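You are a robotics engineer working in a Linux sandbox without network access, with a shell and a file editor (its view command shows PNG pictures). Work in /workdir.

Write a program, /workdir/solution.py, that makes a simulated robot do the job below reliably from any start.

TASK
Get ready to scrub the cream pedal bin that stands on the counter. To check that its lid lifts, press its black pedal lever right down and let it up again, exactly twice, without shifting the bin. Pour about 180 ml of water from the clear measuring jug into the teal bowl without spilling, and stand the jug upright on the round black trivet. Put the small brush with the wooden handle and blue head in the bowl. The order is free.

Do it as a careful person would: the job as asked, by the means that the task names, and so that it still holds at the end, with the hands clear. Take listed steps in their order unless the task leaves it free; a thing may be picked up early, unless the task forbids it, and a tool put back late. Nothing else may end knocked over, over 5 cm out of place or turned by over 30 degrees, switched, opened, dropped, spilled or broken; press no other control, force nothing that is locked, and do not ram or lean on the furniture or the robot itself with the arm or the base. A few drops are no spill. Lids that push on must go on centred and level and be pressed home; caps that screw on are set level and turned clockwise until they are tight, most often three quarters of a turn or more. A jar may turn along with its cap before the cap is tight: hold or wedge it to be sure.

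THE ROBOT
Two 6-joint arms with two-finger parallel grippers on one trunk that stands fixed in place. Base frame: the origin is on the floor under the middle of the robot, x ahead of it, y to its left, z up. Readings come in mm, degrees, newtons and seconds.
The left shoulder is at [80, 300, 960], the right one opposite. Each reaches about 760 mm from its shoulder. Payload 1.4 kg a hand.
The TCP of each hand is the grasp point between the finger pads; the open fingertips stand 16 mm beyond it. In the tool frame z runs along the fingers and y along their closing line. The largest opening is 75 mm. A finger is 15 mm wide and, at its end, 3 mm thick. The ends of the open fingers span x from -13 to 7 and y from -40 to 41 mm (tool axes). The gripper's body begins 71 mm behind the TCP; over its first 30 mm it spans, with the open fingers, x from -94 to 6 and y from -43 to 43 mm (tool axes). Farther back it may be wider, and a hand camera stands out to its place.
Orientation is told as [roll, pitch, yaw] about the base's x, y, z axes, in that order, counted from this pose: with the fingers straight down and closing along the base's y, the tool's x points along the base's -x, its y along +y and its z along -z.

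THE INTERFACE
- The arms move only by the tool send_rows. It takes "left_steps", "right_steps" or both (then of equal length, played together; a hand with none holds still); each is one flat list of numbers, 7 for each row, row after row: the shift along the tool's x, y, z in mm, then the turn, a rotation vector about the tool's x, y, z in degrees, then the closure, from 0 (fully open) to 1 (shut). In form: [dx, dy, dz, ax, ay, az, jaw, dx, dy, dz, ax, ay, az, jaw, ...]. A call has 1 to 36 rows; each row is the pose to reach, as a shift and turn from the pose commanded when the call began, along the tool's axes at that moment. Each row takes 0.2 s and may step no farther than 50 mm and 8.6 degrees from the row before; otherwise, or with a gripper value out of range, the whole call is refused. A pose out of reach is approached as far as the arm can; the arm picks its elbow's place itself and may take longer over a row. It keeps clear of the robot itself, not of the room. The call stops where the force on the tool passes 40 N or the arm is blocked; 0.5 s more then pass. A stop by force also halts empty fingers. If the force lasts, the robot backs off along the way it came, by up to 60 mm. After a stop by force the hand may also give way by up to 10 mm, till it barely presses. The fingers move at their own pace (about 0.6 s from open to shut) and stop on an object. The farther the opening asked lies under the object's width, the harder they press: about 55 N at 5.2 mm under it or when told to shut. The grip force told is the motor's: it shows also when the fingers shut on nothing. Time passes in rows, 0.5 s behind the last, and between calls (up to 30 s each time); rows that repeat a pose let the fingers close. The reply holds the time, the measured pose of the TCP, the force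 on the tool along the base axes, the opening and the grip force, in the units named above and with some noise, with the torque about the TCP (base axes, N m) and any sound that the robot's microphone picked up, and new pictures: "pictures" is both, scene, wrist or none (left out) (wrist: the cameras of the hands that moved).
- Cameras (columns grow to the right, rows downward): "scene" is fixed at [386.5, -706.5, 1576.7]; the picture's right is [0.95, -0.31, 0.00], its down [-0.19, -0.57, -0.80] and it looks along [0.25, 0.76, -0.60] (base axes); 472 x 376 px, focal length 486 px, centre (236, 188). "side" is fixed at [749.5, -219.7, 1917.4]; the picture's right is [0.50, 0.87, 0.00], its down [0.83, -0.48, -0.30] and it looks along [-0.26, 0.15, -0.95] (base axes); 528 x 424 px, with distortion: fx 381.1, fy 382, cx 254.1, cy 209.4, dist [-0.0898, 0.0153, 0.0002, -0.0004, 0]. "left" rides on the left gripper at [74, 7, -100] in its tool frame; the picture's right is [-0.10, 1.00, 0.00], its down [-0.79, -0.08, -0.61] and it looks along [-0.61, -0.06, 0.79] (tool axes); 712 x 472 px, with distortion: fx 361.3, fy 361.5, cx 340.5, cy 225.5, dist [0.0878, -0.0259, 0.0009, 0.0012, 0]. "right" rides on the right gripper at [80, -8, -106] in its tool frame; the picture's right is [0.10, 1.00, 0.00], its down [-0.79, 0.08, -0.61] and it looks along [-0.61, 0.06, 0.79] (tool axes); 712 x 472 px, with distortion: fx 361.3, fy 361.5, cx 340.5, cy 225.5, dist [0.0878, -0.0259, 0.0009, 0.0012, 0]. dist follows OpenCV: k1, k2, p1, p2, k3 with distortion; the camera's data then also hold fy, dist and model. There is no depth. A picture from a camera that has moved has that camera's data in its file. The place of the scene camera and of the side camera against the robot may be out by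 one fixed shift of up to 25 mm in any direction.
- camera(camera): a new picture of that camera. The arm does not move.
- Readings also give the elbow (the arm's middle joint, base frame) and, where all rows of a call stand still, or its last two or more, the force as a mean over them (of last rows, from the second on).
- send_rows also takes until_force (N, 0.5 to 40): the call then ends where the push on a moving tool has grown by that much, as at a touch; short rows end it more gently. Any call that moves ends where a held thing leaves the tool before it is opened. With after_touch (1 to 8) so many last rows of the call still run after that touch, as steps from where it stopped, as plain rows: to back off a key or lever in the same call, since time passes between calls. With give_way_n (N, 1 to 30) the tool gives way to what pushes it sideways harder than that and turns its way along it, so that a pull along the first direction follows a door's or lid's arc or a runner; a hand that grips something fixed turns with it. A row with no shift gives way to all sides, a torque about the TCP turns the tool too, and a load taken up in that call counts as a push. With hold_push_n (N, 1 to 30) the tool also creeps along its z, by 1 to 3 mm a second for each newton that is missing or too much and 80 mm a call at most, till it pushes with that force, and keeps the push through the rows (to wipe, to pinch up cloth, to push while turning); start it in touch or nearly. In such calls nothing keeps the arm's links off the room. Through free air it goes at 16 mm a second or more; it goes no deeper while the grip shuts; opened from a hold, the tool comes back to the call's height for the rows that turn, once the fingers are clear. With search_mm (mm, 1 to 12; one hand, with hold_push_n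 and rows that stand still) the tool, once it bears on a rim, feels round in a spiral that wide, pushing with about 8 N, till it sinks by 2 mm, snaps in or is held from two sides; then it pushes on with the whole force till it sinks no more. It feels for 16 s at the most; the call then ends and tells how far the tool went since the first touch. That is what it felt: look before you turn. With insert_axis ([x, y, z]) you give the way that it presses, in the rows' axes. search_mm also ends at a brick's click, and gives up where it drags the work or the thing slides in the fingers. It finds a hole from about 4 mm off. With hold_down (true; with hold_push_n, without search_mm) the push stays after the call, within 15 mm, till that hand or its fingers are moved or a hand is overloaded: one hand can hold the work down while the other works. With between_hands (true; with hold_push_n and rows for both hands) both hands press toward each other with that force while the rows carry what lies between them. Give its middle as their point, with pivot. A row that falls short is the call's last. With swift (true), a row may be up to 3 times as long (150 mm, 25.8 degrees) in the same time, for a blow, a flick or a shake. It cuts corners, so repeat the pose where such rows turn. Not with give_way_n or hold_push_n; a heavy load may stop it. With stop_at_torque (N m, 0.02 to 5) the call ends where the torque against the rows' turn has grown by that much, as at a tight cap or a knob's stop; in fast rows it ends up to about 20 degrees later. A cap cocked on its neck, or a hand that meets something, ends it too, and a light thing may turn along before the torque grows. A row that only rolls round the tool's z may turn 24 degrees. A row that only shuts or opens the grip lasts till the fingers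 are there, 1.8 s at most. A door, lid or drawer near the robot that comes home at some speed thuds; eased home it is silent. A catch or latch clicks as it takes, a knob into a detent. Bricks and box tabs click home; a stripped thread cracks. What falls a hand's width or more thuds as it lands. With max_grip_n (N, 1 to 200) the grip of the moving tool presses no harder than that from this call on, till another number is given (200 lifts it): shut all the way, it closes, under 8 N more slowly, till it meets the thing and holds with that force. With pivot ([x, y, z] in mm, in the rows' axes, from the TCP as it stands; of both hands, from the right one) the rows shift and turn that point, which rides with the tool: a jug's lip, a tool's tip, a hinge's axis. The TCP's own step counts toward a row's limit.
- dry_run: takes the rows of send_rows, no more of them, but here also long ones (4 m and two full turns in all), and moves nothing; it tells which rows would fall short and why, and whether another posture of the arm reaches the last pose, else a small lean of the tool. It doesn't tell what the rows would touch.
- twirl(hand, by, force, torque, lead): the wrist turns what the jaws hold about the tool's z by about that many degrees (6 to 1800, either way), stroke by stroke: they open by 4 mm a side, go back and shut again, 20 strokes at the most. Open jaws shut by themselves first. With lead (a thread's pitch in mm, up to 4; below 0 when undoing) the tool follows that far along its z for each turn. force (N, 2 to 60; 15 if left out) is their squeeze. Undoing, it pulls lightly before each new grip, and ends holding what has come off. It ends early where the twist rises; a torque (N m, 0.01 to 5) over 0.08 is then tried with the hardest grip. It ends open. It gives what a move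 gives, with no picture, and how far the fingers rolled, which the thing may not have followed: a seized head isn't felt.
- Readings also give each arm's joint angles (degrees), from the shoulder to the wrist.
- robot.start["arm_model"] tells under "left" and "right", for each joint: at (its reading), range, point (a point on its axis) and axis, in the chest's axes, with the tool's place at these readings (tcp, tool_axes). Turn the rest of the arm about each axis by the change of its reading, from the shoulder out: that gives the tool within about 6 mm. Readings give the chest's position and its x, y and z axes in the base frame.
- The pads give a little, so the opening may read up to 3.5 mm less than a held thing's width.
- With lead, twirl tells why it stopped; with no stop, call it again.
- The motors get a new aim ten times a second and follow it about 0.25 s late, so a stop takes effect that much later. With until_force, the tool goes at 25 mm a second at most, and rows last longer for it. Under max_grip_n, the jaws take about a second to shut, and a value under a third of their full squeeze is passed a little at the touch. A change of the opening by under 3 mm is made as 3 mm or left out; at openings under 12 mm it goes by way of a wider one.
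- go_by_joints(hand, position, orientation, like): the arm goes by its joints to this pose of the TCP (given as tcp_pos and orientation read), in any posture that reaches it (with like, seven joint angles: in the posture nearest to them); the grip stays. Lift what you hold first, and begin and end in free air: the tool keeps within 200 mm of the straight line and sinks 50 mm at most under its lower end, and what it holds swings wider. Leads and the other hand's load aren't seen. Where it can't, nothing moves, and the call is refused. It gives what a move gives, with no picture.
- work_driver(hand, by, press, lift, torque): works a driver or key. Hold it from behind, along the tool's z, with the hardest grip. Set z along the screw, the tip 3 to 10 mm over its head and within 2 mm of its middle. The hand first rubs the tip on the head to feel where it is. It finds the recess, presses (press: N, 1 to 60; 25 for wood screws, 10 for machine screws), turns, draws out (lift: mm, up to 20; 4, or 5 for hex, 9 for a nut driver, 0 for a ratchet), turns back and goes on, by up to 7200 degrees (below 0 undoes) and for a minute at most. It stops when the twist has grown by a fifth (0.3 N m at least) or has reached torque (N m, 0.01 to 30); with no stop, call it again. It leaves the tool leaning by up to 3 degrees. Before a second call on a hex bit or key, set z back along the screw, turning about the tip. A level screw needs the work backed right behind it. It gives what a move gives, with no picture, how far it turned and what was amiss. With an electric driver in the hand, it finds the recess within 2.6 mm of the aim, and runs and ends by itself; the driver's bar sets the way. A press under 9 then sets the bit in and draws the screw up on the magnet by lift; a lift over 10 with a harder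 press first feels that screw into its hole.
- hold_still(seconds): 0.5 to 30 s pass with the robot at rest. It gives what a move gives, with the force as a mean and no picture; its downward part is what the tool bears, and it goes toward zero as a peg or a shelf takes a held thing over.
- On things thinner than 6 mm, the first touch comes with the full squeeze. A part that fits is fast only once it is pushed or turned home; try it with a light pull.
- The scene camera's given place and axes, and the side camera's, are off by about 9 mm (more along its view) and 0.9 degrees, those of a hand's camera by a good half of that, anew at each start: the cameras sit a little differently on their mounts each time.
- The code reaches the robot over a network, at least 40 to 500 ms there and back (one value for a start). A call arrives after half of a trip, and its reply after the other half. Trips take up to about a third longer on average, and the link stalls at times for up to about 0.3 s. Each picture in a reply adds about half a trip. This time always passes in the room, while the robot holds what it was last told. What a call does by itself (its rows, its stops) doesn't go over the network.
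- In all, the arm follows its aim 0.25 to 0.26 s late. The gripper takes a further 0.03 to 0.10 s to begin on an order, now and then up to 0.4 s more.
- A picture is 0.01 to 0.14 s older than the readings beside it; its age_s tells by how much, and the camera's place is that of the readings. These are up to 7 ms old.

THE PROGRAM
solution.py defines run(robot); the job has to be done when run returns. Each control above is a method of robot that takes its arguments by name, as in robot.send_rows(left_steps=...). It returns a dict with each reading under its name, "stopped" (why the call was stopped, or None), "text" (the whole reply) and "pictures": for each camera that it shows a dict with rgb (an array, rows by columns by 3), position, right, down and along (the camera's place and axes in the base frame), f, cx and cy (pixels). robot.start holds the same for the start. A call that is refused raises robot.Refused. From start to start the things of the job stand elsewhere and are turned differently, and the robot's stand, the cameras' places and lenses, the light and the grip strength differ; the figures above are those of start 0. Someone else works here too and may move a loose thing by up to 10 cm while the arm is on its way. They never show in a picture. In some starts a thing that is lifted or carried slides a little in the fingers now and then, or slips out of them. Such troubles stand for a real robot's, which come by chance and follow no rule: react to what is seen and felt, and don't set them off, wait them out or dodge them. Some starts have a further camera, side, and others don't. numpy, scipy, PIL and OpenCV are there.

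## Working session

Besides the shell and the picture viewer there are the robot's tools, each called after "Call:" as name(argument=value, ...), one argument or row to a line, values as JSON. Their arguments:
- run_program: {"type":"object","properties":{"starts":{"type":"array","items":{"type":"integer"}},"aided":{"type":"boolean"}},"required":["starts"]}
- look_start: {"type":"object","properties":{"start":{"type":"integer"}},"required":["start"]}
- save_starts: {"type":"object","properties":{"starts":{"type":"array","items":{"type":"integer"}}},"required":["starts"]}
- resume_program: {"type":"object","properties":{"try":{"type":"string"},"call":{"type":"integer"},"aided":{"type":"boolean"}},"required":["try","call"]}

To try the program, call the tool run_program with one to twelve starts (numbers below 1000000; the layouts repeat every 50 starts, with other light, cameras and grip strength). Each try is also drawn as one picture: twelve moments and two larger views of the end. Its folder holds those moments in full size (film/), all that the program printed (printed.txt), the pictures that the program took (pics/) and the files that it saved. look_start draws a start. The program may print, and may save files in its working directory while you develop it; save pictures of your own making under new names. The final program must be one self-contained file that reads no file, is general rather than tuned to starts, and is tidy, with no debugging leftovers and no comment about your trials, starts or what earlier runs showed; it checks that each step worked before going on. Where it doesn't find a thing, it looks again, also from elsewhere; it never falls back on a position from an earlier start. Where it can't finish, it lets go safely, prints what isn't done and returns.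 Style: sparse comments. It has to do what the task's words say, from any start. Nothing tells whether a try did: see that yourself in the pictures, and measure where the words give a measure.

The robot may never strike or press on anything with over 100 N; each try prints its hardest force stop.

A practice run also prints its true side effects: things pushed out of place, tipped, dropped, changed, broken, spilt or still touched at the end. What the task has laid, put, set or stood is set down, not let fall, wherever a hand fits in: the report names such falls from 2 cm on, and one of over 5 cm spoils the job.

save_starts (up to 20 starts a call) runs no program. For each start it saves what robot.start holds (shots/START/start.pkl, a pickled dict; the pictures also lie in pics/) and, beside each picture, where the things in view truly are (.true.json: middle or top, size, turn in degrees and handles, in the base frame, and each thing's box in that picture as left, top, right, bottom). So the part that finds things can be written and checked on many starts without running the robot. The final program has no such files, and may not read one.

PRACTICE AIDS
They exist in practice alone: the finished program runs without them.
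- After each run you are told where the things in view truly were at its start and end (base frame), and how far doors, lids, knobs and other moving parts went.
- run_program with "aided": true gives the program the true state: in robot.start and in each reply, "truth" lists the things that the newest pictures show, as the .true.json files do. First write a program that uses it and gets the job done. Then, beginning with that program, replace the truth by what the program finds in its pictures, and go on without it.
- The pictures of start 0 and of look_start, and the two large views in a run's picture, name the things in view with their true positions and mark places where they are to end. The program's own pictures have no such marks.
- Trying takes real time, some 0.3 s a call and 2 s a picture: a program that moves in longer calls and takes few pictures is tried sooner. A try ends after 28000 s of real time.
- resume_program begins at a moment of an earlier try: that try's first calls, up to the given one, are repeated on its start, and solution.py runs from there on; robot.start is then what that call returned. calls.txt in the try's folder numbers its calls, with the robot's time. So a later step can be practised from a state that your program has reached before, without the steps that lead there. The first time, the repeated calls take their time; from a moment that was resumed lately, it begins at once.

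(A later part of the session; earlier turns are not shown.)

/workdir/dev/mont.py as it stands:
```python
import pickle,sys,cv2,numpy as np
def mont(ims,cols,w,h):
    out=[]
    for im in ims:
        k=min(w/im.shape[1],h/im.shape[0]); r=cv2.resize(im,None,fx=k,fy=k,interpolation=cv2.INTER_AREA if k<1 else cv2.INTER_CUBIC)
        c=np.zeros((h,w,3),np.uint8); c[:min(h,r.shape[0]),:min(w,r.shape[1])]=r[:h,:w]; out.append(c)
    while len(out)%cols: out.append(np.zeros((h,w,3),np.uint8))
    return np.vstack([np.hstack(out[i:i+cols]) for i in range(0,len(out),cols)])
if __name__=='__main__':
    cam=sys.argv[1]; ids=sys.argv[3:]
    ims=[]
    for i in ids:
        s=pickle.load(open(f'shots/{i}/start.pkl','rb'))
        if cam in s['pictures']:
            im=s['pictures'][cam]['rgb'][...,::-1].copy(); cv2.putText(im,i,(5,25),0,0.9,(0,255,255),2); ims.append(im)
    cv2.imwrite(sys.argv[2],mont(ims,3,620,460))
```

```bash
cd /workdir/dev; cat parts/3_arm.py parts/4_scene.py
```

```text
# -------------------------------------------------------------------- arms

OPEN = 75.0
JOINT_DOUBT = vec(0.6, 0.6, 0.6, 2.0, 2.0, 4.0)
BASE_DOUBT = vec(4, 4, 2)
PLAY = vec(0.2, 0.12, 0.12, 0.2, 0.2, 0.3)

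# Balls (x, y, z, radius) that cover a shut finger and the rest of the hand, in the tool frame.
FINGER_BALLS = np.array([(0, 1, 11, 6), (-5, 0, -4, 11), (-14, 0, -24, 18), (-11, 7, -54, 20), (-40, 6, -50, 20),
                         (-72, 6, -58, 20)], float)
HAND_BALLS = np.array([(-22, 16, -88, 29), (-22, -16, -88, 29), (-66, 16, -88, 29), (-66, -16, -88, 29),
                       (-44, 0, -128, 38), (-44, 0, -166, 40), (-96, 0, -166, 38),
                       (86, 0, -116, 16), (55, 0, -125, 18), (20, 0, -130, 20)], float)


def no_load(T):
    return 0 * Z, T[..., :3, 3]


class Arm:
    """One arm, steered by its true joint angles: its sag and friction are allowed for."""

    def __init__(self, robot, hand):
        self.robot, self.hand = robot, hand
        self.side = 1 if hand == "left" else -1
        self.base, self.offset = BASES[hand], np.zeros(6)
        self.trim, self.sense = np.zeros(6), np.zeros(6)
        self.opening, self.load = OPEN, no_load
        self.held = self.hold = self.blank = None
        self.read(robot.start)
        self.sent, self.aim = self.reading, self.q
        self.mount = self.given_mount = inv(self.reading) @ View(robot.start["pictures"][hand]).T

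    def read(self, reply):
        self.reading = read_pose(reply, self.hand)
        self.width = reply[self.hand + "_width"]

    @property
    def joints(self):
        motors = inverse(BASES[self.hand], self.reading)
        return motors + droop(motors)

    @property
    def q(self):
        return self.joints + self.offset

    @property
    def T(self):
        return forward(self.base, self.q)

    @property
    def goal(self):
        return forward(self.base, self.aim)

    def solve(self, T):
        return inverse(self.base, T)

    def balls(self, q, opening=None):
        _, upper, fore, wrist, _, _, T = links(self.base, q)
        finger = FINGER_BALLS + vec(0, (self.width if opening is None else opening) / 2, 0, 0)
        parts = [(T, finger), (T, finger * vec(1, -1, 1, 1)), (T, HAND_BALLS), (wrist, balls(grid(0, 0, (0, 40)), 42)),
                 (fore, balls(grid(-30, 0, (10, 70, 130, 190)), 50)), (upper, balls(grid(0, 0, (140, 200)), 40))]
        if self.held:
            parts.append((T @ self.hold, self.held.skin))
        return np.concatenate([carry_balls(*part) for part in parts], -2)

    def play(self, way, **options):
        """Go through these joint angles, a row each."""
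        leads = []
        for q in way:
            self.sense = np.clip(self.sense + (q - self.aim) / 0.4, -1, 1)
            self.trim = self.trim * np.exp(-abs(q - self.aim).max() / 60)
            self.aim = q
            leads.append(self.trim + FRICTION * self.sense)
        orders = way - self.offset - droop(way) - give(self.base, way, self.load) + leads
        poses = list(forward(BASES[self.hand], orders))
        poses = through([self.sent] + poses + poses[-1:], 48, 8.3)
        for part in np.array_split(poses, -(-len(poses) // 36)):
            steps = inv(self.sent) @ part
            rows = np.c_[steps[:, :3, 3], turn_of(steps), np.full(len(part), 1 - self.opening / OPEN)]
            reply = self.robot.send_rows(**{self.hand + "_steps": rows.ravel().tolist()}, **options)
            self.read(reply)
            self.sent = part[-1]
            if reply["stopped"]:
                self.sent, self.aim = self.reading, self.q
                raise Trouble(f"the {self.hand} arm stopped: {reply['stopped']}")
        if self.held and self.width < 2.5:
            raise Trouble(f"the {self.held.name} slipped from the fingers")

    def stay(self, rows=1, **options):
        self.play(np.tile(self.aim, (rows, 1)), **options)

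    def move(self, *poses, mm=25, degrees=5):
        """Go along straight lines."""
        way = self.solve(through([self.goal, *poses], mm, degrees))
        if joint_room(way[-1]) < -8:
            raise Trouble(f"the {self.hand} arm cannot reach far enough")
        self.play(way)

    def settle(self, mm=2.0, degrees=0.7):
        """Trim the orders until the arm stands where it is aimed."""
        for _ in range(7):
            miss = inv(self.goal) @ self.T
            if norm(miss[:3, 3]) < mm and norm(turn_of(miss)) < degrees:
                break
            lead = FRICTION * self.sense + 0.8 * (self.aim - self.q)
            self.sense = np.clip(lead / FRICTION, -1, 1)
            self.trim = np.clip(self.trim + lead - FRICTION * self.sense, -2.5, 2.5)
            self.stay()

    def grip(self, opening, **options):
        self.opening = opening
        self.stay(6, **options)

    def picture(self):
        view = View(self.robot.camera(camera=self.hand)["pictures"][self.hand])
        self.reading = view.T @ inv(self.given_mount)
        view.arm, view.joints, view.width = self, self.joints, self.width
        return view

    def adopt(self, view):
        """Give a picture of this arm its true mount, and leave the hand out of it."""
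        view.T = forward(self.base, view.joints + self.offset) @ self.mount
        view.hide(PALM, self.mount)
        for side in (1, -1):
            view.hide((FINGER + view.width / 2 * Y) * vec(1, side, 1), self.mount)


def apartness(a, b):
    return norm(a.eye - b.eye) + 400 * norm(a.T[:3, 2] - b.T[:3, 2]) + 1e3 * (norm(a.eye - b.eye) < 12)


def calibrate(arms, views):
    """Find the errors of the arms' readings, and the views' true poses, from spots that the views share."""
    which = np.array([arms.index(view.arm) for view in views])
    joints, mounts = np.array([v.joints for v in views]), np.array([v.arm.mount for v in views])
    bases = np.array([BASES[arm.hand] for arm in arms])
    apart = np.array([[apartness(a, b) for a in views] for b in views])
    ties = Ties(views, sorted({(min(a, b), max(a, b)) for a in range(len(views)) for b in np.argsort(apart[a])[:5]}))
    if len(ties.rays) < 100:
        raise Trouble("the hands' cameras show too little to steer by")

    def cameras(x):
        errors, play = x[:18].reshape(2, 9)[which], x[18:].reshape(-1, 6)
        return forward(bases[which] + errors[:, 6:], joints + errors[:, :6] + play) @ mounts

    sigma = np.r_[np.tile(np.r_[JOINT_DOUBT, BASE_DOUBT], 2), np.tile(PLAY, len(views))]
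    x = robust_fit(lambda x: ties.errors(cameras(x)), 0 * sigma, sigma, (60, 20, 6, 2, 1))
    for scales in ((20, 5, 2, 1), (2, 1, 1)):
        ties.find_counter(cameras(x))
        x = robust_fit(lambda x: ties.errors(cameras(x)), x, sigma, scales)
    for arm, base, errors in zip(arms, bases, x[:18].reshape(2, 9)):
        arm.aim = arm.aim + errors[:6] - arm.offset
        arm.offset, arm.base = errors[:6], base + errors[6:]
    for view, T in zip(views, cameras(x)):
        view.T = T
    note("calibrate", x[:9], x[9:18], len(ties.rays), ties.on_counter.sum())


def relocate(view, known):
    """Correct the pose of a new view, and its arm's offsets, by the known views; tell whether that worked."""
    arm = view.arm
    near = sorted(known, key=lambda other: apartness(view, other))[:5]
    ties = Ties([view] + near, [(0, k + 1) for k in range(len(near))])
    if len(ties.rays) < 50:
        note("relocate: few", len(ties.rays))
        return False

    def cameras(x):
        return np.array([forward(arm.base, view.joints + arm.offset + x) @ arm.mount] + [other.T for other in near])

    x = robust_fit(lambda x: ties.errors(cameras(x)), np.zeros(6), 1.5 * PLAY, (10, 4, 2, 1, 1))
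    ties.find_counter(cameras(x), 3)
    x = robust_fit(lambda x: ties.errors(cameras(x)), x, 1.5 * PLAY, (2, 1, 1))
    note("relocate", arm.hand, x, len(ties.rays), ties.on_counter.sum(), np.median(abs(ties.errors(cameras(x)))), (cameras(x)[0] - view.T)[:3, 3])
    if np.median(abs(ties.errors(cameras(x)))) > 0.8 or abs(x / PLAY).max() > 8:
        return False
    view.T = cameras(x)[0]
    arm.offset = arm.offset + 0.7 * x
    return True


# --------------------------------------------------- looking and moving about

# Place, yaw, lean and roll of the left hand, short of the counter; the right hand mirrors them.
SURVEY = (((290, 300, 1100), 0, 25, 0), ((280, 330, 1050), -20, 36, 15), ((280, 190, 1140), -8, 33, -15),
          ((290, 90, 1080), 18, 36, 0), ((280, 0, 1080), -15, 31, -20))
PARKED = vec(35, -20, 80, 85, 0, 0)
WORKTOP = grid(np.arange(300, 860, 9), np.arange(-520, 560, 9))


def outside(centres, solids):
    """How far points lie from the nearest of the upright cylinders (x, y, radius, top)."""
    if not len(solids):
        return np.full(centres.shape[:-1], 1e3)
    x, y, z = np.moveaxis(centres[..., None].astype(np.float32), -2, 0)
    at_x, at_y, radius, top = np.array(solids, np.float32).T
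    beside, above = np.hypot(x - at_x, y - at_y) - radius, z - top
    return np.where((beside > 0) & (above > 0), np.hypot(beside, above), np.maximum(beside, above)).min(-1)


def gaps(mine, theirs):
    """How far each of the balls mine lies from the nearest of theirs."""
    between_centres = cdist(mine.reshape(-1, 4)[:, :3], theirs[:, :3]) - theirs[:, 3]
    return between_centres.min(1).reshape(mine.shape[:-1]) - mine[..., 3]


class Scene:
    """The arms, and what is known of the things around them."""

    def __init__(self, robot):
        self.robot = robot
        self.arms = [Arm(robot, hand) for hand in BASES]
        self.things = self.bin, self.bowl, self.trivet, self.brush, self.jug = Bin(), Bowl(), Trivet(), Brush(), Jug()
        self.known = []
        self.random = np.random.default_rng(0)

    def other(self, arm):
        return self.arms[arm is self.arms[0]]

    def solids(self, skip=()):
        skip = [*skip] + [arm.held for arm in self.arms]
        return [(*top[:2], radius, top[2]) for thing in self.things if thing.T is not None and thing not in skip
                for x, y, radius, height in thing.solids for top in [carry(thing.T, (x, y, height))]]

    def bulk(self, arm):
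        """Balls that cover an arm as it stands, with what it holds."""
        cover = arm.balls(arm.q)
        if arm.held is self.jug:
            cover = np.r_[cover[cover[:, 3] > 1], carry_balls(arm.T @ arm.hold, balls(grid(0, 0, (30, 72, 115)), 66))]
        return cover

    def room(self, cover, skip=(), floor=COUNTER):
        """The least gap between each set of balls and the counter or the things on it."""
        return (np.minimum(outside(cover[..., :3], self.solids(skip)), cover[..., 2] - floor) - cover[..., 3]).min(-1)

    def clearance(self, arm, q, floor=COUNTER):
        cover = arm.balls(q)
        return np.minimum(self.room(cover, floor=floor), gaps(cover, self.bulk(self.other(arm))).min(-1) - 10)

    def route(self, arm, goal):
        """A clear way to the joint angles goal, or None; a held thing goes along straight lines."""
        def way_by(stops, pace):
            if arm.held:
                return arm.solve(through(list(forward(arm.base, np.array(stops))), 12 * pace, 3 * pace))
            return np.concatenate([np.linspace(a, b, int(abs((b - a) * vec(1.4, 1.4, 1.2, 1, 1, 1)).max() / 6 / pace) + 2)[1:]
                                   for a, b in zip(stops, stops[1:])])

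        ends = np.array([arm.aim, goal])
        end_places, end_room = forward(arm.base, ends)[:, :3, 3], self.clearance(arm, ends)

        def lack(way):
            from_ends = cdist(forward(arm.base, way)[:, :3, 3], end_places)
            wanted = np.minimum((end_room - 4 + 0.1 * from_ends).min(1), 14 if arm.held else 25)
            return max((wanted - self.clearance(arm, way)).max(), min(0, joint_room(ends).min()) - 2 - joint_room(way).min())

        for trial in range(250):
            reach = 20 + 0.6 * trial
            shifts = self.random.normal(vec(-0.3, 0, 0.5) * reach, 0.6 * reach, (2, 3))
            shares = np.sort(self.random.random(2))[:, None]
            vias = arm.solve(pose(shifts) @ forward(arm.base, ends[0] + (shares.round() if arm.held else shares) * (goal - ends[0])))
            stops = [ends[0], *(vias if arm.held else vias.clip(LOWEST, HIGHEST))[:min(trial, 1 + trial % 2)], goal]
            if lack(way_by(stops, 3)) <= 0 and lack(way_by(stops, 0.7)) <= 0:
                note("route", arm.hand, trial, end_room)
                return way_by(stops, 1)
        return None

    def travel(self, arm, goal):
        self.make_way(arm, goal)
        way = self.route(arm, goal)
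        if way is None and self.park(self.other(arm)):
            way = self.route(arm, goal)
        if way is None:
            raise Trouble(f"the {arm.hand} arm finds no clear way")
        arm.play(way)

    def park(self, arm):
        way = None if arm.held else self.route(arm, PARKED * vec(arm.side, 1, 1, 1, 1, 1))
        if way is not None:
            arm.play(way)
        return way is not None

    def make_way(self, arm, way):
        if gaps(arm.balls(way), self.bulk(self.other(arm))).min() < 35:
            self.park(self.other(arm))

    def look(self, arm):
        """A new view from where the arm stands."""
        view = arm.picture()
        arm.adopt(view)
        other = self.other(arm)
        for *centre, radius in other.balls(other.q):
            if radius > 6 and carry(inv(view.T), centre)[2] > radius:
                view.hide(centre + radius * unit(grid(*[(-1, 0, 1)] * 3)))
        if arm.held is not self.jug and relocate(view, self.known):
            self.known.append(view)
        return view

    def look_at(self, thing, T, earlier=(), prefer=None, keep_off=None):
        """Take a free hand to a good new view of a thing that is thought to have the pose T."""
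        marks, (distance, elevation) = carry(T, thing.marks), thing.vantage
        yaw, down, far, raised = grid(np.arange(-90, 91, 10), np.arange(14, 50, 7), (0.9, 1.1, 1.35, 1.7, 2.1), (-6, 6, 17)).T
        eyes = marks.mean(0) - distance * far[:, None] * vec(cos(down) * cos(yaw), cos(down) * sin(yaw), -sin(down))
        merit = -0.6 * abs(np.log(far)) - abs(down - elevation) / 70
        for view in earlier:
            merit -= 0.7 * np.exp(-(norm(eyes - view.eye, axis=1) / 110) ** 2)
        options = []
        for arm in (arm for arm in self.arms if not arm.held):
            poses = tool(0 * eyes, yaw, 52.4 - down + raised)
            poses[:, :3, 3] = eyes - (poses @ arm.mount)[:, :3, 3]
            q = arm.solve(poses)
            able = np.flatnonzero(joint_room(q) > 2)
            able = able[self.clearance(arm, q[able], COUNTER + 35) > 32]
            if not len(able):
                continue
            sights = marks + np.linspace(0.03, 0.8, 10)[:, None, None, None] * (eyes[able, None] - marks)
            clear = np.minimum(outside(sights, self.solids([thing])), gaps(balls(sights, 0), self.bulk(self.other(arm)))) > 0
            shown = clear.all(0) * sample(arm.blank.free, arm.blank.project(marks, poses[able] @ arm.mount))
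            total = merit[able] + 1.5 * shown.mean(1) - abs(q[able] - arm.aim).max(1) / 500 + 0.3 * (arm is prefer)
            if keep_off is not None:
                total -= 0.25 * (gaps(arm.balls(q[able]), keep_off).min(1) < 45)
            options.append((total.max(), arm, q[able[total.argmax()]], shown[total.argmax()].mean(), able[total.argmax()]))
        if not options:
            raise Trouble(f"no hand can look at the {thing.name}")
        _, arm, goal, shown, k = max(options, key=lambda option: option[0])
        note("look_at", thing.name, arm.hand, shown, yaw[k], down[k], far[k], raised[k])
        if abs(goal - arm.aim).max() > 2:
            arm.opening = OPEN
            self.travel(arm, goal)
        return self.look(arm)

    def survey(self):
        """Raise the hands, calibrate them on views of the counter and find the things roughly."""
        for arm in self.arms:
            arm.move(pose((-10, 0, max(0, COUNTER + 55 - arm.T[2, 3]))) @ arm.T, self.survey_poses(arm)[0])
        for arm in self.arms:
            views = []
            for T in self.survey_poses(arm):
                arm.move(T)
                views.append(arm.picture())
            arm.move(self.survey_poses(arm)[0])
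            arm.mount, arm.blank = fit_mount(arm.hand, views, arm.given_mount), views[0]
            for view in views:
                arm.adopt(view)
            self.known += views
        calibrate(self.arms, self.known)
        for thing in self.things:
            T, score = thing.search(self.known, WORKTOP)
            note("survey", thing.name, T, score)
            thing.T = T if score > thing.enough else None
        for thing in self.things:
            if thing.T is None:
                with suppress(Trouble):
                    self.find(thing)

    def find(self, thing, count=2, z=COUNTER, **wishes):
        """Look where a thing is now: first where it was, then ever more widely and from elsewhere."""
        views, around = [], standing(550, 0) if thing.T is None else thing.T
        for attempt in range(5):
            aside = pose(self.random.normal(0, 45 * max(0, attempt - 1), 3) * vec(0.5, 1, 0))
            for _ in range(count if attempt == 0 else 2):
                views.append(self.look_at(thing, aside @ around, views, **wishes))
            near = norm(WORKTOP - around[:2, 3], axis=1) < (150 if attempt < 2 and thing.T is not None else 2000)
            T, score = thing.search(views[-4:], WORKTOP[near], z)
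            note("find", thing.name, T, score, thing.evidence(views[-4:], T, 0.7))
            if score > thing.enough:
                moved = norm(carry(T, thing.marks) - carry(around, thing.marks), axis=1).min() > 25
                thing.T, thing.views, around = T, views[-4:], T
                if not moved or attempt == 4:
                    return
        raise Trouble(f"the {thing.name} is not to be seen")

    def confirm(self, thing, arm):
        """Check from where the arm stands that a thing has stayed put, and sharpen its pose."""
        view = self.look(arm)
        T, score = thing.refine([view], thing.T)
        shift = norm(carry(T, thing.marks) - carry(thing.T, thing.marks), axis=1).max()
        note("confirm", thing.name, T, score, shift, thing.evidence([view], T, 0.7))
        if score < 0.8 * thing.enough or shift > 14:
            raise Trouble(f"the {thing.name} is no longer where it was")
        return view, T
```

```bash
cd /workdir/dev; cat spy.py lib.py; cat e7.py
```

```text
# ---- dev only
import pickle, time, traceback
np.set_printoptions(precision=1, suppress=True, linewidth=200)
VIEWS = []; LOG = []; TAG = ['']
_picture = Arm.picture
def _pic(self):
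    v = _picture(self); v.tag = TAG[0]; v.n = len(LOG); v.truth = LOG[-1][2].get('truth'); VIEWS.append(v); return v
Arm.picture = _pic
class Spy:
    def __init__(s, robot): s.r = robot; s.start = robot.start; s.Refused = robot.Refused
    def __getattr__(s, n):
        def f(**kw):
            r = getattr(s.r, n)(**kw); LOG.append((n, {k: v for k, v in kw.items() if 'steps' not in k}, {k: v for k, v in r.items() if k != 'pictures'})); return r
        return f
_run = run
def run(robot):
    t = time.process_time()
    try: _run(Spy(robot))
    finally:
        pickle.dump(([dict({k: x for k, x in v.__dict__.items() if k not in ('arm', 'blurred', 'edges', 'features', 'free', 'tints')}, hand=v.arm.hand, free=v.free > 0) for v in VIEWS], LOG), open('views.pkl', 'wb'))
        print('cpu', round(time.process_time() - t), 'calls', len(LOG), 'pics', len(VIEWS))
import glob,pickle,sys,time
for _f in sorted(glob.glob('/workdir/dev/parts/*.py')): exec(compile(open(_f).read(),_f,'exec'))
from mont import mont
np.set_printoptions(precision=1,suppress=True,linewidth=200)
def load(run,tags=None):
    out=[]
    for tag,r,c in pickle.load(open(f'/workdir/runs/{run}/log.pkl','rb')):
        if 'left_tcp_pos' in r: last=r
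        for n,p in r['pictures'].items():
            if n in('left','right') and (tags is None or tag in tags) and tag!='start':
                v=View(p); v.hand=n; v.tag=tag; v.truth={x['name']:x for x in r.get('truth',[]) if 'centre' in x}; out.append(v)
                v.joints=inverse(BASES[n],read_pose(last,n)); v.mount=inv(read_pose(last,n))@v.T; v.width=last[n+'_width']
    return out
def hide_hand(v):
    for s in(1,-1): v.hide((FINGER+v.width/2*Y)*vec(1,s,1),v.mount)
    v.hide(PALM,v.mount)
def cal(n):
    V=load(f'004_start{n}',['move']); C=pickle.load(open(f'/workdir/dev/cal_004_start{n}.pkl','rb'))[1]; M=pickle.load(open('/workdir/dev/ties.pkl','rb'))[n][3]
    for v,c,m in zip(V,C,M): v.T=c; v.mount=m; hide_hand(v)
    return V
def start_truth(n):
    import json
    t={}
    for c in('scene','side'):
        for x in json.load(open(f'/workdir/shots/{n%50}/pics/000_{c}.true.json'))['things']:
            t[x['name']]=dict(x,centre=x.get('centre',x.get('top')))
    j=t['measuring jug']; az=wrap(j['yaw']+180)
    return dict(jug=np.r_[np.array(j['centre'][:2])+16.5*vec(cos(az),sin(az)),az],bowl=np.array(t['teal bowl']['centre'][:2]),trivet=np.r_[t['trivet']['centre'][:2],t['trivet']['yaw']],brush=np.r_[t['pastry brush']['centre'][:2],t['pastry brush']['yaw']],bin=np.array(t['pedal']['centre'][:2])+[150,0])
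def rect(v,P):
    uv=np.clip(v.project(P),-9,9999).astype(np.float32); return cv2.remap(v.rgb[...,::-1].copy(),uv[...,0],uv[...,1],cv2.INTER_CUBIC)
def dots(im,uv,col=(0,255,255),k=1):
    for u in np.clip(((uv.reshape(-1,2)+.5)*k-.5),-5000,5000): cv2.circle(im,(int(u[0]*16),int(u[1]*16)),12,col,-1,cv2.LINE_AA,4)
def crop(v,pts,w=620,h=410,draw=True,pad=12,gamma=0.75,extra=None):
    uv=v.project(pts.reshape(-1,3)); lo=np.clip(uv.min(0)-pad,0,[690,450]); hi=np.clip(uv.max(0)+pad,lo+20,[711,471]); k=min(w/(hi-lo)[0],h/(hi-lo)[1]); c=(lo+hi)/2
    A=np.array([[-k,0,w/2+k*c[0]],[0,-k,h/2+k*c[1]]]); im=cv2.warpAffine((255*(v.rgb[...,::-1]/255)**gamma).astype(np.uint8),A,(w,h),flags=cv2.INTER_CUBIC)
    if draw: dots(im,uv@A[:,:2].T+A[:,2])
    if extra is not None: dots(im,v.project(extra.reshape(-1,3))@A[:,:2].T+A[:,2],(0,0,255))
    return im
def plane(v,o,a,b,ra,rb,k=4,tick=10,gamma=.75):
    A,B=np.meshgrid(np.arange(*ra,1/k),np.arange(rb[1],rb[0],-1/k)); im=rect(v,o+A[...,None]*a+B[...,None]*b); im=(255*(im/255)**gamma).astype(np.uint8)
    for x in range(ra[0],ra[1],tick):
        for y in range(rb[0],rb[1],tick): cv2.circle(im,(int((x-ra[0])*k),int((rb[1]-y)*k)),2 if x%50==0 and y%50==0 else 1,(0,0,255) if x==0 or y==0 else (0,255,255),-1)
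    return im
def save(ims,cols=3,w=620,h=410,name='a'): cv2.imwrite(f'/workdir/view/{name}.png',mont(ims,cols,w,h))
def views(run):
    D,L=pickle.load(open(f'/workdir/runs/{run}/views.pkl','rb')); out=[]
    for d in D:
        v=View.__new__(View); v.__dict__.update(d); v.free=v.free.astype(np.float32); v.blurred={}; out.append(v)
    return out,L

def run(robot):
    arm = Arm(robot, 'right'); R = []
    FRICTION[:] = 0
    T = arm.T; arm.move(pose((-10, 0, max(0, 970 - T[2, 3]))) @ T, tool((290, 300 * arm.side, 1100), 0, 25))
    arm.move(tool((560, -330, 1100), 0, 65)); q = arm.aim.copy()
    def rec(k): R.append(np.r_[k, arm.aim - q, arm.q - q])
    rec(0)
    for i in range(8): arm.read(robot.hold_still(seconds=0.5)); rec(1)
    for i in range(8): arm.stay(); rec(2)
    for d in np.r_[np.arange(.2, 2.1, .2), np.arange(1.8, -2.1, -.2), np.arange(-1.8, .1, .2)]:
        arm.play((q + d)[None]); rec(3)
    for n in (1, 1, 3, 3, 8, 8):
        for s in (1, -1):
            arm.play(np.linspace(arm.aim, q + s * vec(2, 2, -2, 2, 2, 2), n + 1)[1:]); rec(4); arm.read(robot.hold_still(seconds=1)); rec(5)
    np.save('R.npy', R)
```

```bash
cd /workdir/dev; rm -f grip0.pkl grip1.pkl; cat e4.py e5.py e6.py; ls ../runs ../runs/007* ../runs/006*; cat mp.py; cat ../shots/0/pics/000_scene.true.json | head -c 3500
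```

```text
def jug_at(xy,z,az): return pose(rot(Z,az),[xy[0],xy[1],z])
LIP=np.array([70,0,145.])
def pour(B,az,th):
    R=rot(Z,az)@rot(Y,th); u=rot(Z,az)@X
    back=np.interp(th,[0,50,90],[45,18,12]); z=np.interp(th,[0,30,50,62,80,95],[1140,1085,1040,1018,1003,1003])
    lip=np.r_[B[:2]-back*u[:2],z]
    return pose(R,lip-R@LIP)
def main(g):
    t=truth(g.last); J=t['measuring jug']; H=np.array(J['handles'][0]); B=np.array(t['teal bowl']['centre']); V=np.array(t['trivet']['centre'])
    for h in('left','right'):
        T=g.cmd[h]
        g.go(h,pose(T[:3,:3],[T[0,3]-10,T[1,3],max(T[2,3],970)]),pose(tool(0,25),[290,np.sign(T[1,3])*300,1100]))
    def jug(tag):
        r=g.shot('side',tag); g.say('right',tag); j=truth(r)['measuring jug']; print('    ',{k:v for k,v in j.items() if k not in('name','size')})
        return r
    az=J['yaw']+180; u=rot(Z,az)@X; TJ=jug_at(np.array(J['centre'])+16.5*u,915,az)
    yaw=(J['yaw']+180)%180-90; f=rot(Z,yaw)@X
    G=pose(tool(yaw,68,3),np.r_[H[:2]-7*f[:2],996])
    g.go('left',pose(tool(-35,36),[B[0]-120,B[1]+90,1070]),hold=2); g.shot('left','empty')
    g.jaw['right']=0.53
    g.go('right',shifted(G,-100*f+50*Z),shifted(G,-50*f),hold=2)
    def settle(h,T,n=3):
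        for i in range(n):
            e=T[:3,3]-g.now(h)[:3,3]
            if np.linalg.norm(e)<1.5: break
            g.go(h,shifted(g.cmd[h],e),hold=1); g.say(h,'settle')
    settle('right',shifted(G,-50*f)); g.shot('right','pre')
    g.go('right',shifted(g.cmd['right'],50*f),mm=8); settle('right',G); g.shot('right','at'); jug('at')
    g.grip('right',1); g.shot('right','gripped'); jug('gripped')
    K=np.linalg.inv(TJ)@g.cmd['right']
    g.go('right',shifted(g.cmd['right'],60*Z-25*f),mm=8,hold=2); g.shot('right','lifted'); jug('lifted')
    az=100
    g.go('right',pour(B,az,0)@K,mm=15,deg=4); jug('over')
    g.go('right',*[pour(B,az,a)@K for a in range(5,56,5)],mm=15,deg=3)
    for a in [55,58,61,64,67,70,73,76,79]:
        print(ik('right',pour(B,az,a)@K))
        g.go('right',pour(B,az,a)@K,mm=15,deg=0.5,hold=3); g.shot('left',f'flow{a}'); g.rec('hold',g.robot.hold_still(seconds=4)); g.shot('left',f'p{a}'); g.shot('right',f'p{a}'); r=jug(f'p{a}')
    print(truth(r)['teal bowl']); g.shot('scene')
    g.go('right',*[pour(B,az,a)@K for a in range(75,-1,-5)],mm=15,deg=3); jug('up'); g.shot('left','full'); g.shot('right','up')
    g.go('right',jug_at(V,980,95)@K,jug_at(V,955,95)@K,mm=15,hold=2); jug('above')
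    for i in range(8):
        g.go('right',shifted(g.cmd['right'],-4*Z),hold=2); jug('down')
    g.grip('right',0.53); jug('open'); g.shot('right','open')
    g.go('right',shifted(g.cmd['right'],-60*X+10*Z),mm=10); jug('back'); g.shot('right','back')
K=np.array([80,80,80,10,10,10.])
def main(g):
    t=truth(g.last); P=np.array(t['pedal']['centre'])
    for h in('left','right'):
        T=g.cmd[h]
        g.go(h,pose(T[:3,:3],[T[0,3]-10,T[1,3],max(T[2,3],970)]),pose(tool(0,25),[290,np.sign(T[1,3])*300,1100]))
    W=pose(tool(60,45),[P[0]-130,P[1]-230,1030]); print(ik('right',W)); g.go('right',W)
    h='left'; g.jaw[h]=1
    T=pose(tool(0,45),[P[0]-20,P[1],985]); g.go(h,shifted(T,[-30,0,30]),T,hold=2); g.say(h); g.shot('left','pre'); g.shot('right','pre'); g.shot('scene','pre')
    def push(F):
        z=g.now(h)[2,3]; D=shifted(T,[0,0,z-985]); q=ik(h,D)[0]; _,A,Pj=fk(h,q); tip=D[:3,3]+16*D[:3,2]
        qc=q+np.degrees(np.cross(A,tip-Pj)@[0,0,-F]/1000/K)
        r=g.go(h,fk(h,qc)[0],mm=6,deg=2,hold=2); tt=truth(r)
        N=g.now(h); print(F,'tip',(N[:3,3]+16*N[:3,2]).round(1),r['left_orientation'],r['left_ft_force'],(ik(h,N)[0]-qc).round(1),tt.get('pedal',{}).get('now'),tt.get('pedal bin lid',{}).get('now'),tt.get('pedal bin',{}).get('centre'),r.get('sound'))
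    for F in [2,3,4,6,8,10,12,14,16,18,20,22]:
        push(F)
        if F in(10,16,22): g.shot('left',f'f{F}'); g.shot('right',f'f{F}'); g.shot('scene',f'f{F}')
    for F in [18,14,10,8,6,4,2,0,-2]: push(F)
    print(g.last['text'])

SURVEY = (((290, 300, 1100), 0, 25, 0), ((280, 330, 1050), -20, 38, 15), ((280, 190, 1140), -8, 33, -15),
          ((290, 90, 1080), 22, 36, 0), ((280, 0, 1080), -15, 33, -20))
def run(robot):
    arms = [Arm(robot, h) for h in BASES]; views = []
    for arm in arms:
        T = arm.T; arm.move(pose((-10, 0, max(0, 970 - T[2, 3]))) @ T, tool((290, 300 * arm.side, 1100), 0, 25))
    for arm in arms:
        own = []
        for (x, y, z), yaw, lean, roll in SURVEY:
            arm.move(tool((x, y * arm.side, z), yaw * arm.side, lean, roll * arm.side)); own.append(arm.picture())
            print(arm.hand, 'lag', (10*(arm.aim - arm.q)).round(), arm.sense)
        arm.move(tool((290, 300 * arm.side, 1100), 0, 25))
        arm.mount = fit_mount(arm.hand, own, own[0].mount)
        for v in own: arm.adopt(v)
        views += own
    x, ties = calibrate(arms, views)
    arm = arms[1]
    _stay = arm.stay
    def stay(*a, **k):
        _stay(*a, **k); print('   ', (10*(arm.aim - arm.q)).round(), arm.sense, (arm.T - forward(arm.base, arm.aim))[:3, 3])
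    arm.stay = stay
    for T in (tool((420, -280, 1120), 0, 60), tool((450, -280, 1120), 0, 60), tool((450, -280, 1100), 0, 60)):
        arm.move(T); print('lag', (10*(arm.aim - arm.q)).round(), arm.sense, (arm.T - T)[:3, 3]); arm.settle()
    print(x[:18].reshape(2, 9), len(ties.rays), np.median(abs(ties.errors(np.array([v.T for v in views])))))
../runs:
003_start0
004_start0
004_start2
004_start5
004_start8
005_start0
006_start0
007_start0
008_start0
008_start2
008_start24
008_start26
008_start27
008_start8
009_start2

../runs/006_start0:
calls.txt
film
film.png
log.pkl
pics
printed.txt
solution.py

../runs/007_start0:
calls.txt
film
film.png
log.pkl
pics
printed.txt
solution.py
import sys,cv2,os
from mont import mont
# mp.py out cols w h files
out,cols,w,h=sys.argv[1],*map(int,sys.argv[2:5])
ims=[]
for f in sys.argv[5:]:
    im=cv2.imread(f)
    if 'left' in f or 'right' in f: im=im[::-1,::-1].copy()
    cv2.putText(im,os.path.basename(f)[:-4],(5,20),0,0.6,(0,255,255),2); ims.append(im)
cv2.imwrite(out,mont(ims,cols,w,h))
{"time_s": 0.0, "things": [{"name": "pedal", "centre": [570.0, 200.0, 954.0], "handles": [[567.0, 200.0, 959.0]], "moves": "turns", "axis": [0.0, -1.0, 0.0], "pivot": [815.0, 200.0, 951.0], "now": -0.0, "shut_open": [0.0, 6.0], "box": [162, 144, 191, 171]}, {"name": "measuring jug", "centre": [743.0, -224.0, 987.0], "size": [173.0, 120.0, 145.0], "yaw": -96.0, "tilt": 0, "foot_top_z": [915.0, 1060.0], "handles": [[735.0, -304.0, 995.0]], "box": [297, 189, 374, 308]}, {"name": "teal bowl", "centre": [630.0, -20.0, 949.0], "size": [158.0, 156.0, 67.0], "yaw": -90.0, "tilt": 0, "foot_top_z": [915.0, 982.0], "box": [191, 175, 272, 237]}, {"name": "trivet", "top": [560.0, -240.0, 933.0], "size": [122.0, 122.0], "yaw": -90.0}, {"name": "pastry brush", "centre":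 [550.0, -98.0, 921.0], "size": [206.0, 36.0, 11.0], "yaw": 0.0, "tilt": 0, "foot_top_z": [915.0, 926.0], "handles": [[511.0, -98.0, 920.0]], "box": [146, 238, 259, 275]}, {"name": "trivet", "centre": [560.0, -240.0, 924.0], "size": [180.0, 180.0, 18.0], "yaw": -90.0, "tilt": 0, "foot_top_z": [915.0, 933.0], "box": [178, 270, 289, 361]}, {"name": "pedal bin", "centre": [720.0, 200.0, 1087.0], "size": [250.0, 250.0, 345.0], "yaw": -90.0, "tilt": 0, "foot_top_z": [915.0, 1260.0], "box": [178, 2, 304, 186]}, {"name": "mushroom gills", "centre": [571.0, -574.0, 940.0], "size": [34.0, 29.0, 10.0], "yaw": -90.0, "tilt": 2, "foot_top_z": [935.0, 945.0]}, {"name": "mushroom gills", "centre": [563.0, -584.0, 940.0], "size": [27.0, 34.0, 10.0], "yaw": -90.0, "tilt": 2, "foot_top_z": [935.0, 945.0]}, {"name": "mushroom gills", "centre": [590.0, -571.0, 940.0], "size": [31.0, 24.0, 10.0], "yaw": -90.0, "tilt": 2, "foot_top_z": [935.0, 945.0]}, {"name": "mushroom gills", "centre": [562.0, -606.0, 940.0], "size": [24.0, 32.0, 10.0], "yaw": -90.0, "tilt": 2, "foot_top_z": [935.0, 945.0]}, {"name": "mushroom gills", "centre": [609.0, -574.0, 940.0], "size": [34.0, 29.0, 10.0], "yaw": -90.0, "tilt": 2, "foot_top_z": [935.0, 945.0]}, {"name": "back right burner knob", "centre": [574.0, 670.0, 848.0], "handles": [[572.0, 670.0, 848.0]], "moves": "turns", "axis": [1.0, 0.0, 0.0], "pivot": [587.0, 670.0, 848.0], "now": 0.0, "shut_open": [0.0, 190.0]}, {"name": "top kitchen unit drawer", "centre": [788.0, 194.0, 790.0], "handles": [[470.0, 194.0, 810.0]], "moves": "slides", "axis": [-1.0, 0.0, 0.0], "now": 0.0, "shut_open": [0.0, 635.0], "box": [131, 190, 149, 245]}, {"name": "portobello mushroom", "centre": [590.0, -600.0, 933.0], "size": [118.0, 115.0, 37.0], "yaw": -90.0, "tilt": 0, "foot_top_z":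 [915.0, 952.0]}, {"name": "mushroom gills", "centre": [566.0, -622.0, 940.0], "size": [31.0, 33.0, 10.0], "yaw": -90.0, "tilt": 2, "foot_top_z": [935.0, 945.0]}]}
```

View /workdir/start0/pics/000_scene.png

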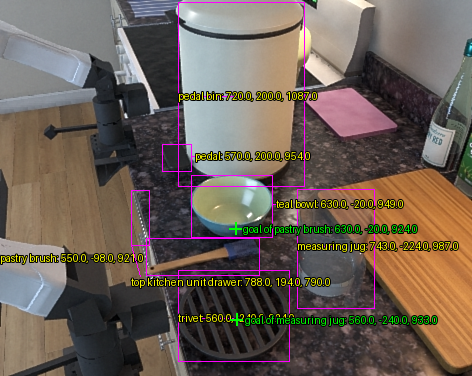

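View /workdir/runs/006_start0/film.png

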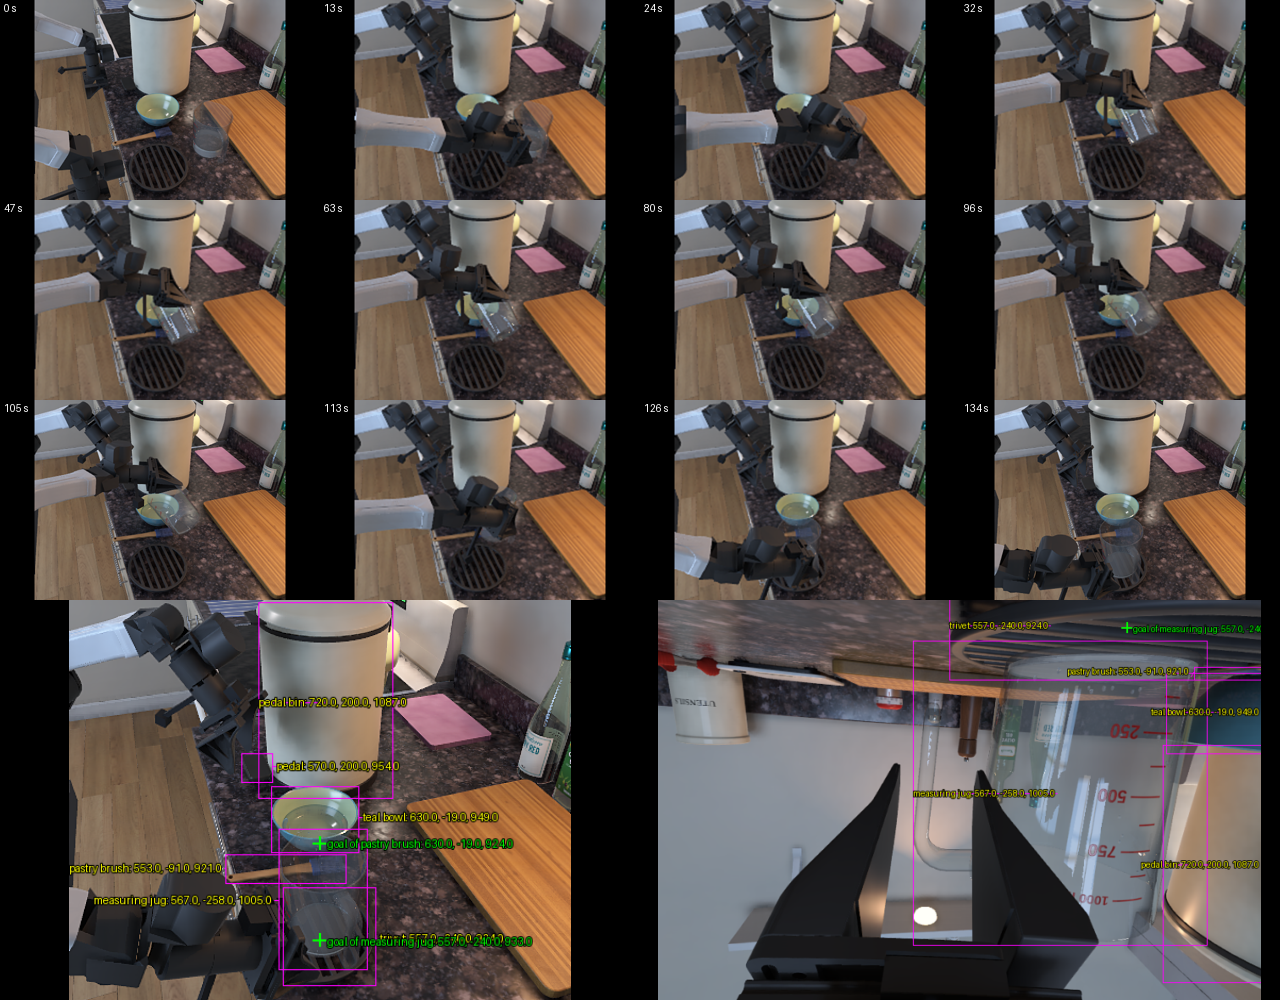

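```bash
cd /workdir; cut -c1-260 runs/007_start0/printed.txt | head -40; cat dev/summ.py; cd dev; python summ.py 2>&1 | cut -c1-200 | head -40
```

```text
(array([ 30.07087551,  15.17903792,  84.0858752 ,  39.82146997,
        20.65840269, -22.15039575]), np.float64(422.05729751232553))
 left t 10.8 pos [545.7, 199.7, 984.1] err [-4.3 -0.3 -0.9] [-0.1  0.3  0.1] F [-5.6, 0.4, -1.5] [0.03, 0.06, 0.04] w 0.0 41.9
2 tip [554.4 200.5 965.8] [0.4, -43.2, -0.3] [-2.8, 1.3, 0.3] [-0.1 -0.7 -0.1 -0.3  0.1 -0.2] -0.0 -0.0 [720.0, 200.0, 1087.0] None
3 tip [554.2 200.6 964.1] [0.5, -43.1, -0.4] [0.1, -1.2, 5.0] [-0.1 -1.1 -1.5  0.1  0.3 -0.1] 0.0 -0.0 [720.0, 200.0, 1087.0] None
4 tip [554.1 200.3 963.8] [0.4, -43.3, -0.4] [1.3, -0.3, 7.1] [-0.1 -1.6 -1.6 -0.9  0.3 -0.1] 0.0 -0.0 [720.0, 200.0, 1087.0] None
6 tip [553.7 200.2 963.1] [0.4, -43.5, -0.5] [0.2, -1.2, 9.6] [-0.1 -2.6 -1.7 -3.   0.5  0. ] 0.0 -0.0 [720.0, 200.0, 1087.0] None
8 tip [553.5 200.4 962.3] [0.4, -43.6, -0.6] [-2.1, 0.0, 9.6] [-0.1 -3.4 -2.  -5.   0.6  0.1] 0.0 -0.0 [720.0, 200.0, 1087.0] None
10 tip [553.2 199.7 961.6] [0.3, -43.5, -0.5] [-2.1, 0.0, 12.2] [-0.2 -4.1 -2.7 -6.4  0.8 -0. ] 0.0 0.0 [720.0, 200.0, 1087.0] None
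12 tip [552.4 200.1 960.5] [0.4, -43.3, -0.6] [-2.4, 0.2, 12.6] [-0.2 -4.8 -3.3 -7.9  1.   0. ] 0.1 0.5 [720.0, 200.0, 1087.0] None
14 tip [551.5 200.5 954.1] [0.6, -42.5, -0.7] [-3.1, -0.5, 13.1] [-0.1 -5.  -3.9 -9.3  1.1  0. ] 1.2 12.8 [720.0, 200.0, 1087.0] None
16 tip [551.2 200.1 934.2] [0.9, -41.5, -1.0] [2.6, -0.4, 11.4] [ -0.2  -4.4  -3.5 -12.1   1.3   0. ] 5.5 None [720.0, 200.0, 1087.0] None
18 tip [538.6 202.6 918.5] [1.9, -38.6, -1.8] [-3.0, 0.3, 10.0] [-0.3 -5.8 -5.6 -8.6  1.5  0.1] -0.0 -0.0 [720.0, 200.0, 1087.0] None
20 tip [538.6 203.1 917.2] [1.9, -39.0, -1.6] [-8.0, 1.2, 16.6] [-0.3 -7.5 -7.7 -8.   1.9  0. ] -0.0 -0.0 [720.0, 200.0, 1087.0] None
22 tip [538.5 202.8 916.4] [1.9, -38.9, -1.7] [-8.6, 2.0, 17.5] [-0.3 -8.2 -8.4 -9.4  2.   0.1] -0.0 -0.0 [720.0, 200.0, 1087.0] None
18 tip [539.1 203.1 917.5] [1.8, -39.5, -1.6] [-7.9, 0.7, 15.9] [-0.3 -7.3 -6.8 -6.7  1.7  0.1] -0.0 -0.0 [720.0, 200.0, 1087.0] None
14 tip [540.9 202.8 919.1] [1.7, -40.2, -1.5] [-6.7, 1.3, 7.4] [-0.3 -6.  -5.3 -4.3  1.4  0.1] -0.0 -0.0 [720.0, 200.0, 1087.0] None
10 tip [543.2 202.3 920.2] [1.7, -41.1, -1.6] [-7.7, 0.8, 6.1] [-0.3 -4.7 -3.5 -2.5  1.1  0.3] 0.0 -0.0 [720.0, 200.0, 1087.0] None
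8 tip [543.6 202.2 920.8] [1.6, -41.4, -1.4] [-6.4, 0.1, 4.2] [-0.4 -4.1 -2.5 -1.4  1.   0.2] 0.0 -0.0 [720.0, 200.0, 1087.0] None
6 tip [544.1 202.2 921.6] [1.7, -41.6, -1.5] [-6.0, 0.0, 2.2] [-0.4 -3.4 -1.9  0.   0.9  0.3] -0.0 -0.0 [720.0, 200.0, 1087.0] None
4 tip [544.8 202.  922.3] [1.4, -42.3, -1.3] [-3.8, -0.7, 0.9] [-0.4 -3.  -0.4  0.4  0.7  0.2] -0.0 -0.0 [720.0, 200.0, 1087.0] None
2 tip [544.6 201.2 922.9] [1.5, -42.5, -1.5] [-5.8, 1.2, -2.2] [-0.5 -2.5  0.4  1.8  0.6  0.3] -0.0 -0.0 [720.0, 200.0, 1087.0] None
STOP move stopped in row 5 (left hand): the arm was blocked (hand on something outside); the commanded pose is now the measured one
0 tip [542.2 201.6 921.3] [1.7, -41.9, -1.7] [1.0, -0.5, 1.1] [-0.5 -1.7  1.1  3.9  0.4  0.3] -0.0 -0.0 [720.0, 200.0, 1087.0] None
-2 tip [544.1 202.4 921.6] [1.3, -42.1, -1.2] [-7.8, 0.3, 2.4] [-0.3 -1.   1.2  5.7 -0.   0.2] 0.0 -0.0 [720.0, 200.0, 1087.0] None
t: 53.6
left_tcp_pos: [533.4, 202.3, 933.5]
left_orientation: [1.3, -42.1, -1.2]
left_ft_force: [-7.8, 0.3, 2.4]
left_mean force: [-9.02, 0.92, 1.96]
left_torque: [0.02, -0.2, -0.01]
left_width: 0.0
left_gripper_force: 0.1
left_joint angles: [14.2, 20.9, 0.0, 97.6, 20.2, 100.0, 9.8]
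left_elbow: [171.1, 272.1, 1206.9]
right_tcp_pos: [438.5, -34.5, 1030.9]
right_orientation: [0.0, -44.5, 59.5]
right_ft_force: [0.0, -0.4, -0.2]
right_mean force: [0.23, 0.41, 0.11]
right_torque: [0.03, -0.02, -0.02]
import pickle,json,sys,glob,numpy as np
for i in sorted(int(p.split('/')[-1]) for p in glob.glob('shots/*')):
    s=pickle.load(open(f'shots/{i}/start.pkl','rb'))
    t={x['name']:x for x in json.load(open(f'shots/{i}/pics/000_scene.true.json'))['things'] if 'centre' in x}
    f=lambda n:'?' if n not in t else '%4d %4d'%tuple(t[n]['centre'][:2])+(' %4d'%t[n]['yaw'] if n in('measuring jug','pastry brush') else '')
    print('%3d'%i,len(s['pictures']),'ped',f('pedal'),'|jug',f('measuring jug'),'|bowl',f('teal bowl'),'|brush',f('pastry brush'),'|triv',f('trivet'),'|cam',s['pictures']['scene']['position'].round(),s['pictures']['side']['position'].round() if 'side' in s['pictures'] else None)
```

```bash
cd /workdir; python dev/summ.py 2>&1 | cut -c1-92 | head -30
```

```text
  0 4 ped  570  200 |jug  743 -224  -96 |bowl  630  -20 |brush  550  -98    0 |triv  560 -24
  1 4 ped  570  250 |jug  730 -165  -90 |bowl  630   30 |brush  550  -48    0 |triv  551 -22
  2 4 ped  470  250 |jug  630 -165  -90 |bowl  530   30 |brush  450  -48    0 |triv  441 -26
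  3 4 ped  570  250 |jug  742 -189  -85 |bowl  630   30 |brush  559  -88   -3 |triv  547 -27
  4 4 ped  520  200 |jug  695 -240  -89 |bowl  580  -20 |brush  500  -98    0 |triv  486 -24
  5 4 ped  570  250 |jug  735 -267   97 |bowl  630   30 |brush  550  -48    0 |triv  560 -19
  6 4 ped  570  250 |jug  730 -165  -90 |bowl  630   30 |brush  550  -48    0 |triv  547 -19
  7 4 ped  470  250 |jug  630 -165  -90 |bowl  530   30 |brush  450  -48    0 |triv  452 -21
  8 4 ped  470  250 |jug  617 -169   89 |bowl  530   30 |brush  450  -48    0 |triv  439 -21
  9 4 ped  470  250 |jug  630 -165  -90 |bowl  530   30 |brush  450  -48    0 |triv  448 -19
 10 4 ped  470  250 |jug  630 -165  -90 |bowl  530   30 |brush  450  -48    0 |triv  451 -27
 11 4 ped  520  300 |jug  699 -132  -90 |bowl  580   80 |brush  500    2    0 |triv  534 -17
 12 4 ped  520  300 |jug  680 -115  -90 |bowl  580   80 |brush  500    2    0 |triv  493 -20
 13 4 ped  570  200 |jug  730 -215  -90 |bowl  630  -20 |brush  550  -98    0 |triv  541 -26
 14 4 ped  470  250 |jug  630 -165  -90 |bowl  530   30 |brush  450  -48    0 |triv  457 -21
 15 4 ped  570  250 |jug  730 -165  -90 |bowl  630   30 |brush  550  -48    0 |triv  545 -19
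 16 4 ped  470  200 |jug  630 -215  -90 |bowl  530  -20 |brush  450  -98    0 |triv  443 -28
 17 4 ped  570  250 |jug  728 -207  -95 |bowl  630   30 |brush  550  -48    0 |triv  534 -17
 18 4 ped  470  250 |jug  630 -165  -90 |bowl  530   30 |brush  450  -48    0 |triv  448 -24
 19 4 ped  470  250 |jug  630 -165  -90 |bowl  530   30 |brush  450  -48    0 |triv  449 -24
 20 4 ped  520  250 |jug  680 -165  -90 |bowl  580   30 |brush  500  -48    0 |triv  508 -21
 21 4 ped  570  250 |jug  730 -165  -90 |bowl  630   30 |brush  550  -48    0 |triv  541 -18
 22 4 ped  470  250 |jug  645 -181  -95 |bowl  530   30 |brush  450  -48    0 |triv  444 -24
 23 4 ped  470  250 |jug  630 -165  -90 |bowl  530   30 |brush  450  -48    0 |triv  438 -27
 24 4 ped  520  200 |jug  680 -215  -90 |bowl  580  -20 |brush  452  -22  -83 |triv  500 -30
 25 4 ped  470  250 |jug  630 -165  -90 |bowl  530   30 |brush  450  -48    0 |triv  445 -21
 26 4 ped  570  350 |jug  730  -65  -90 |bowl  630  130 |brush  550   52    0 |triv  544 -16
 27 4 ped  420  200 |jug  580 -215  -90 |bowl  480  -20 |brush  400  -98    0 |triv ? |cam [
 28 4 ped  470  250 |jug  630 -165  -90 |bowl  530   30 |brush  450  -48    0 |triv  451 -20
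 29 4 ped  570  250 |jug  752 -182  -90 |bowl  630   30 |brush  550  -48    0 |triv  572 -28
```

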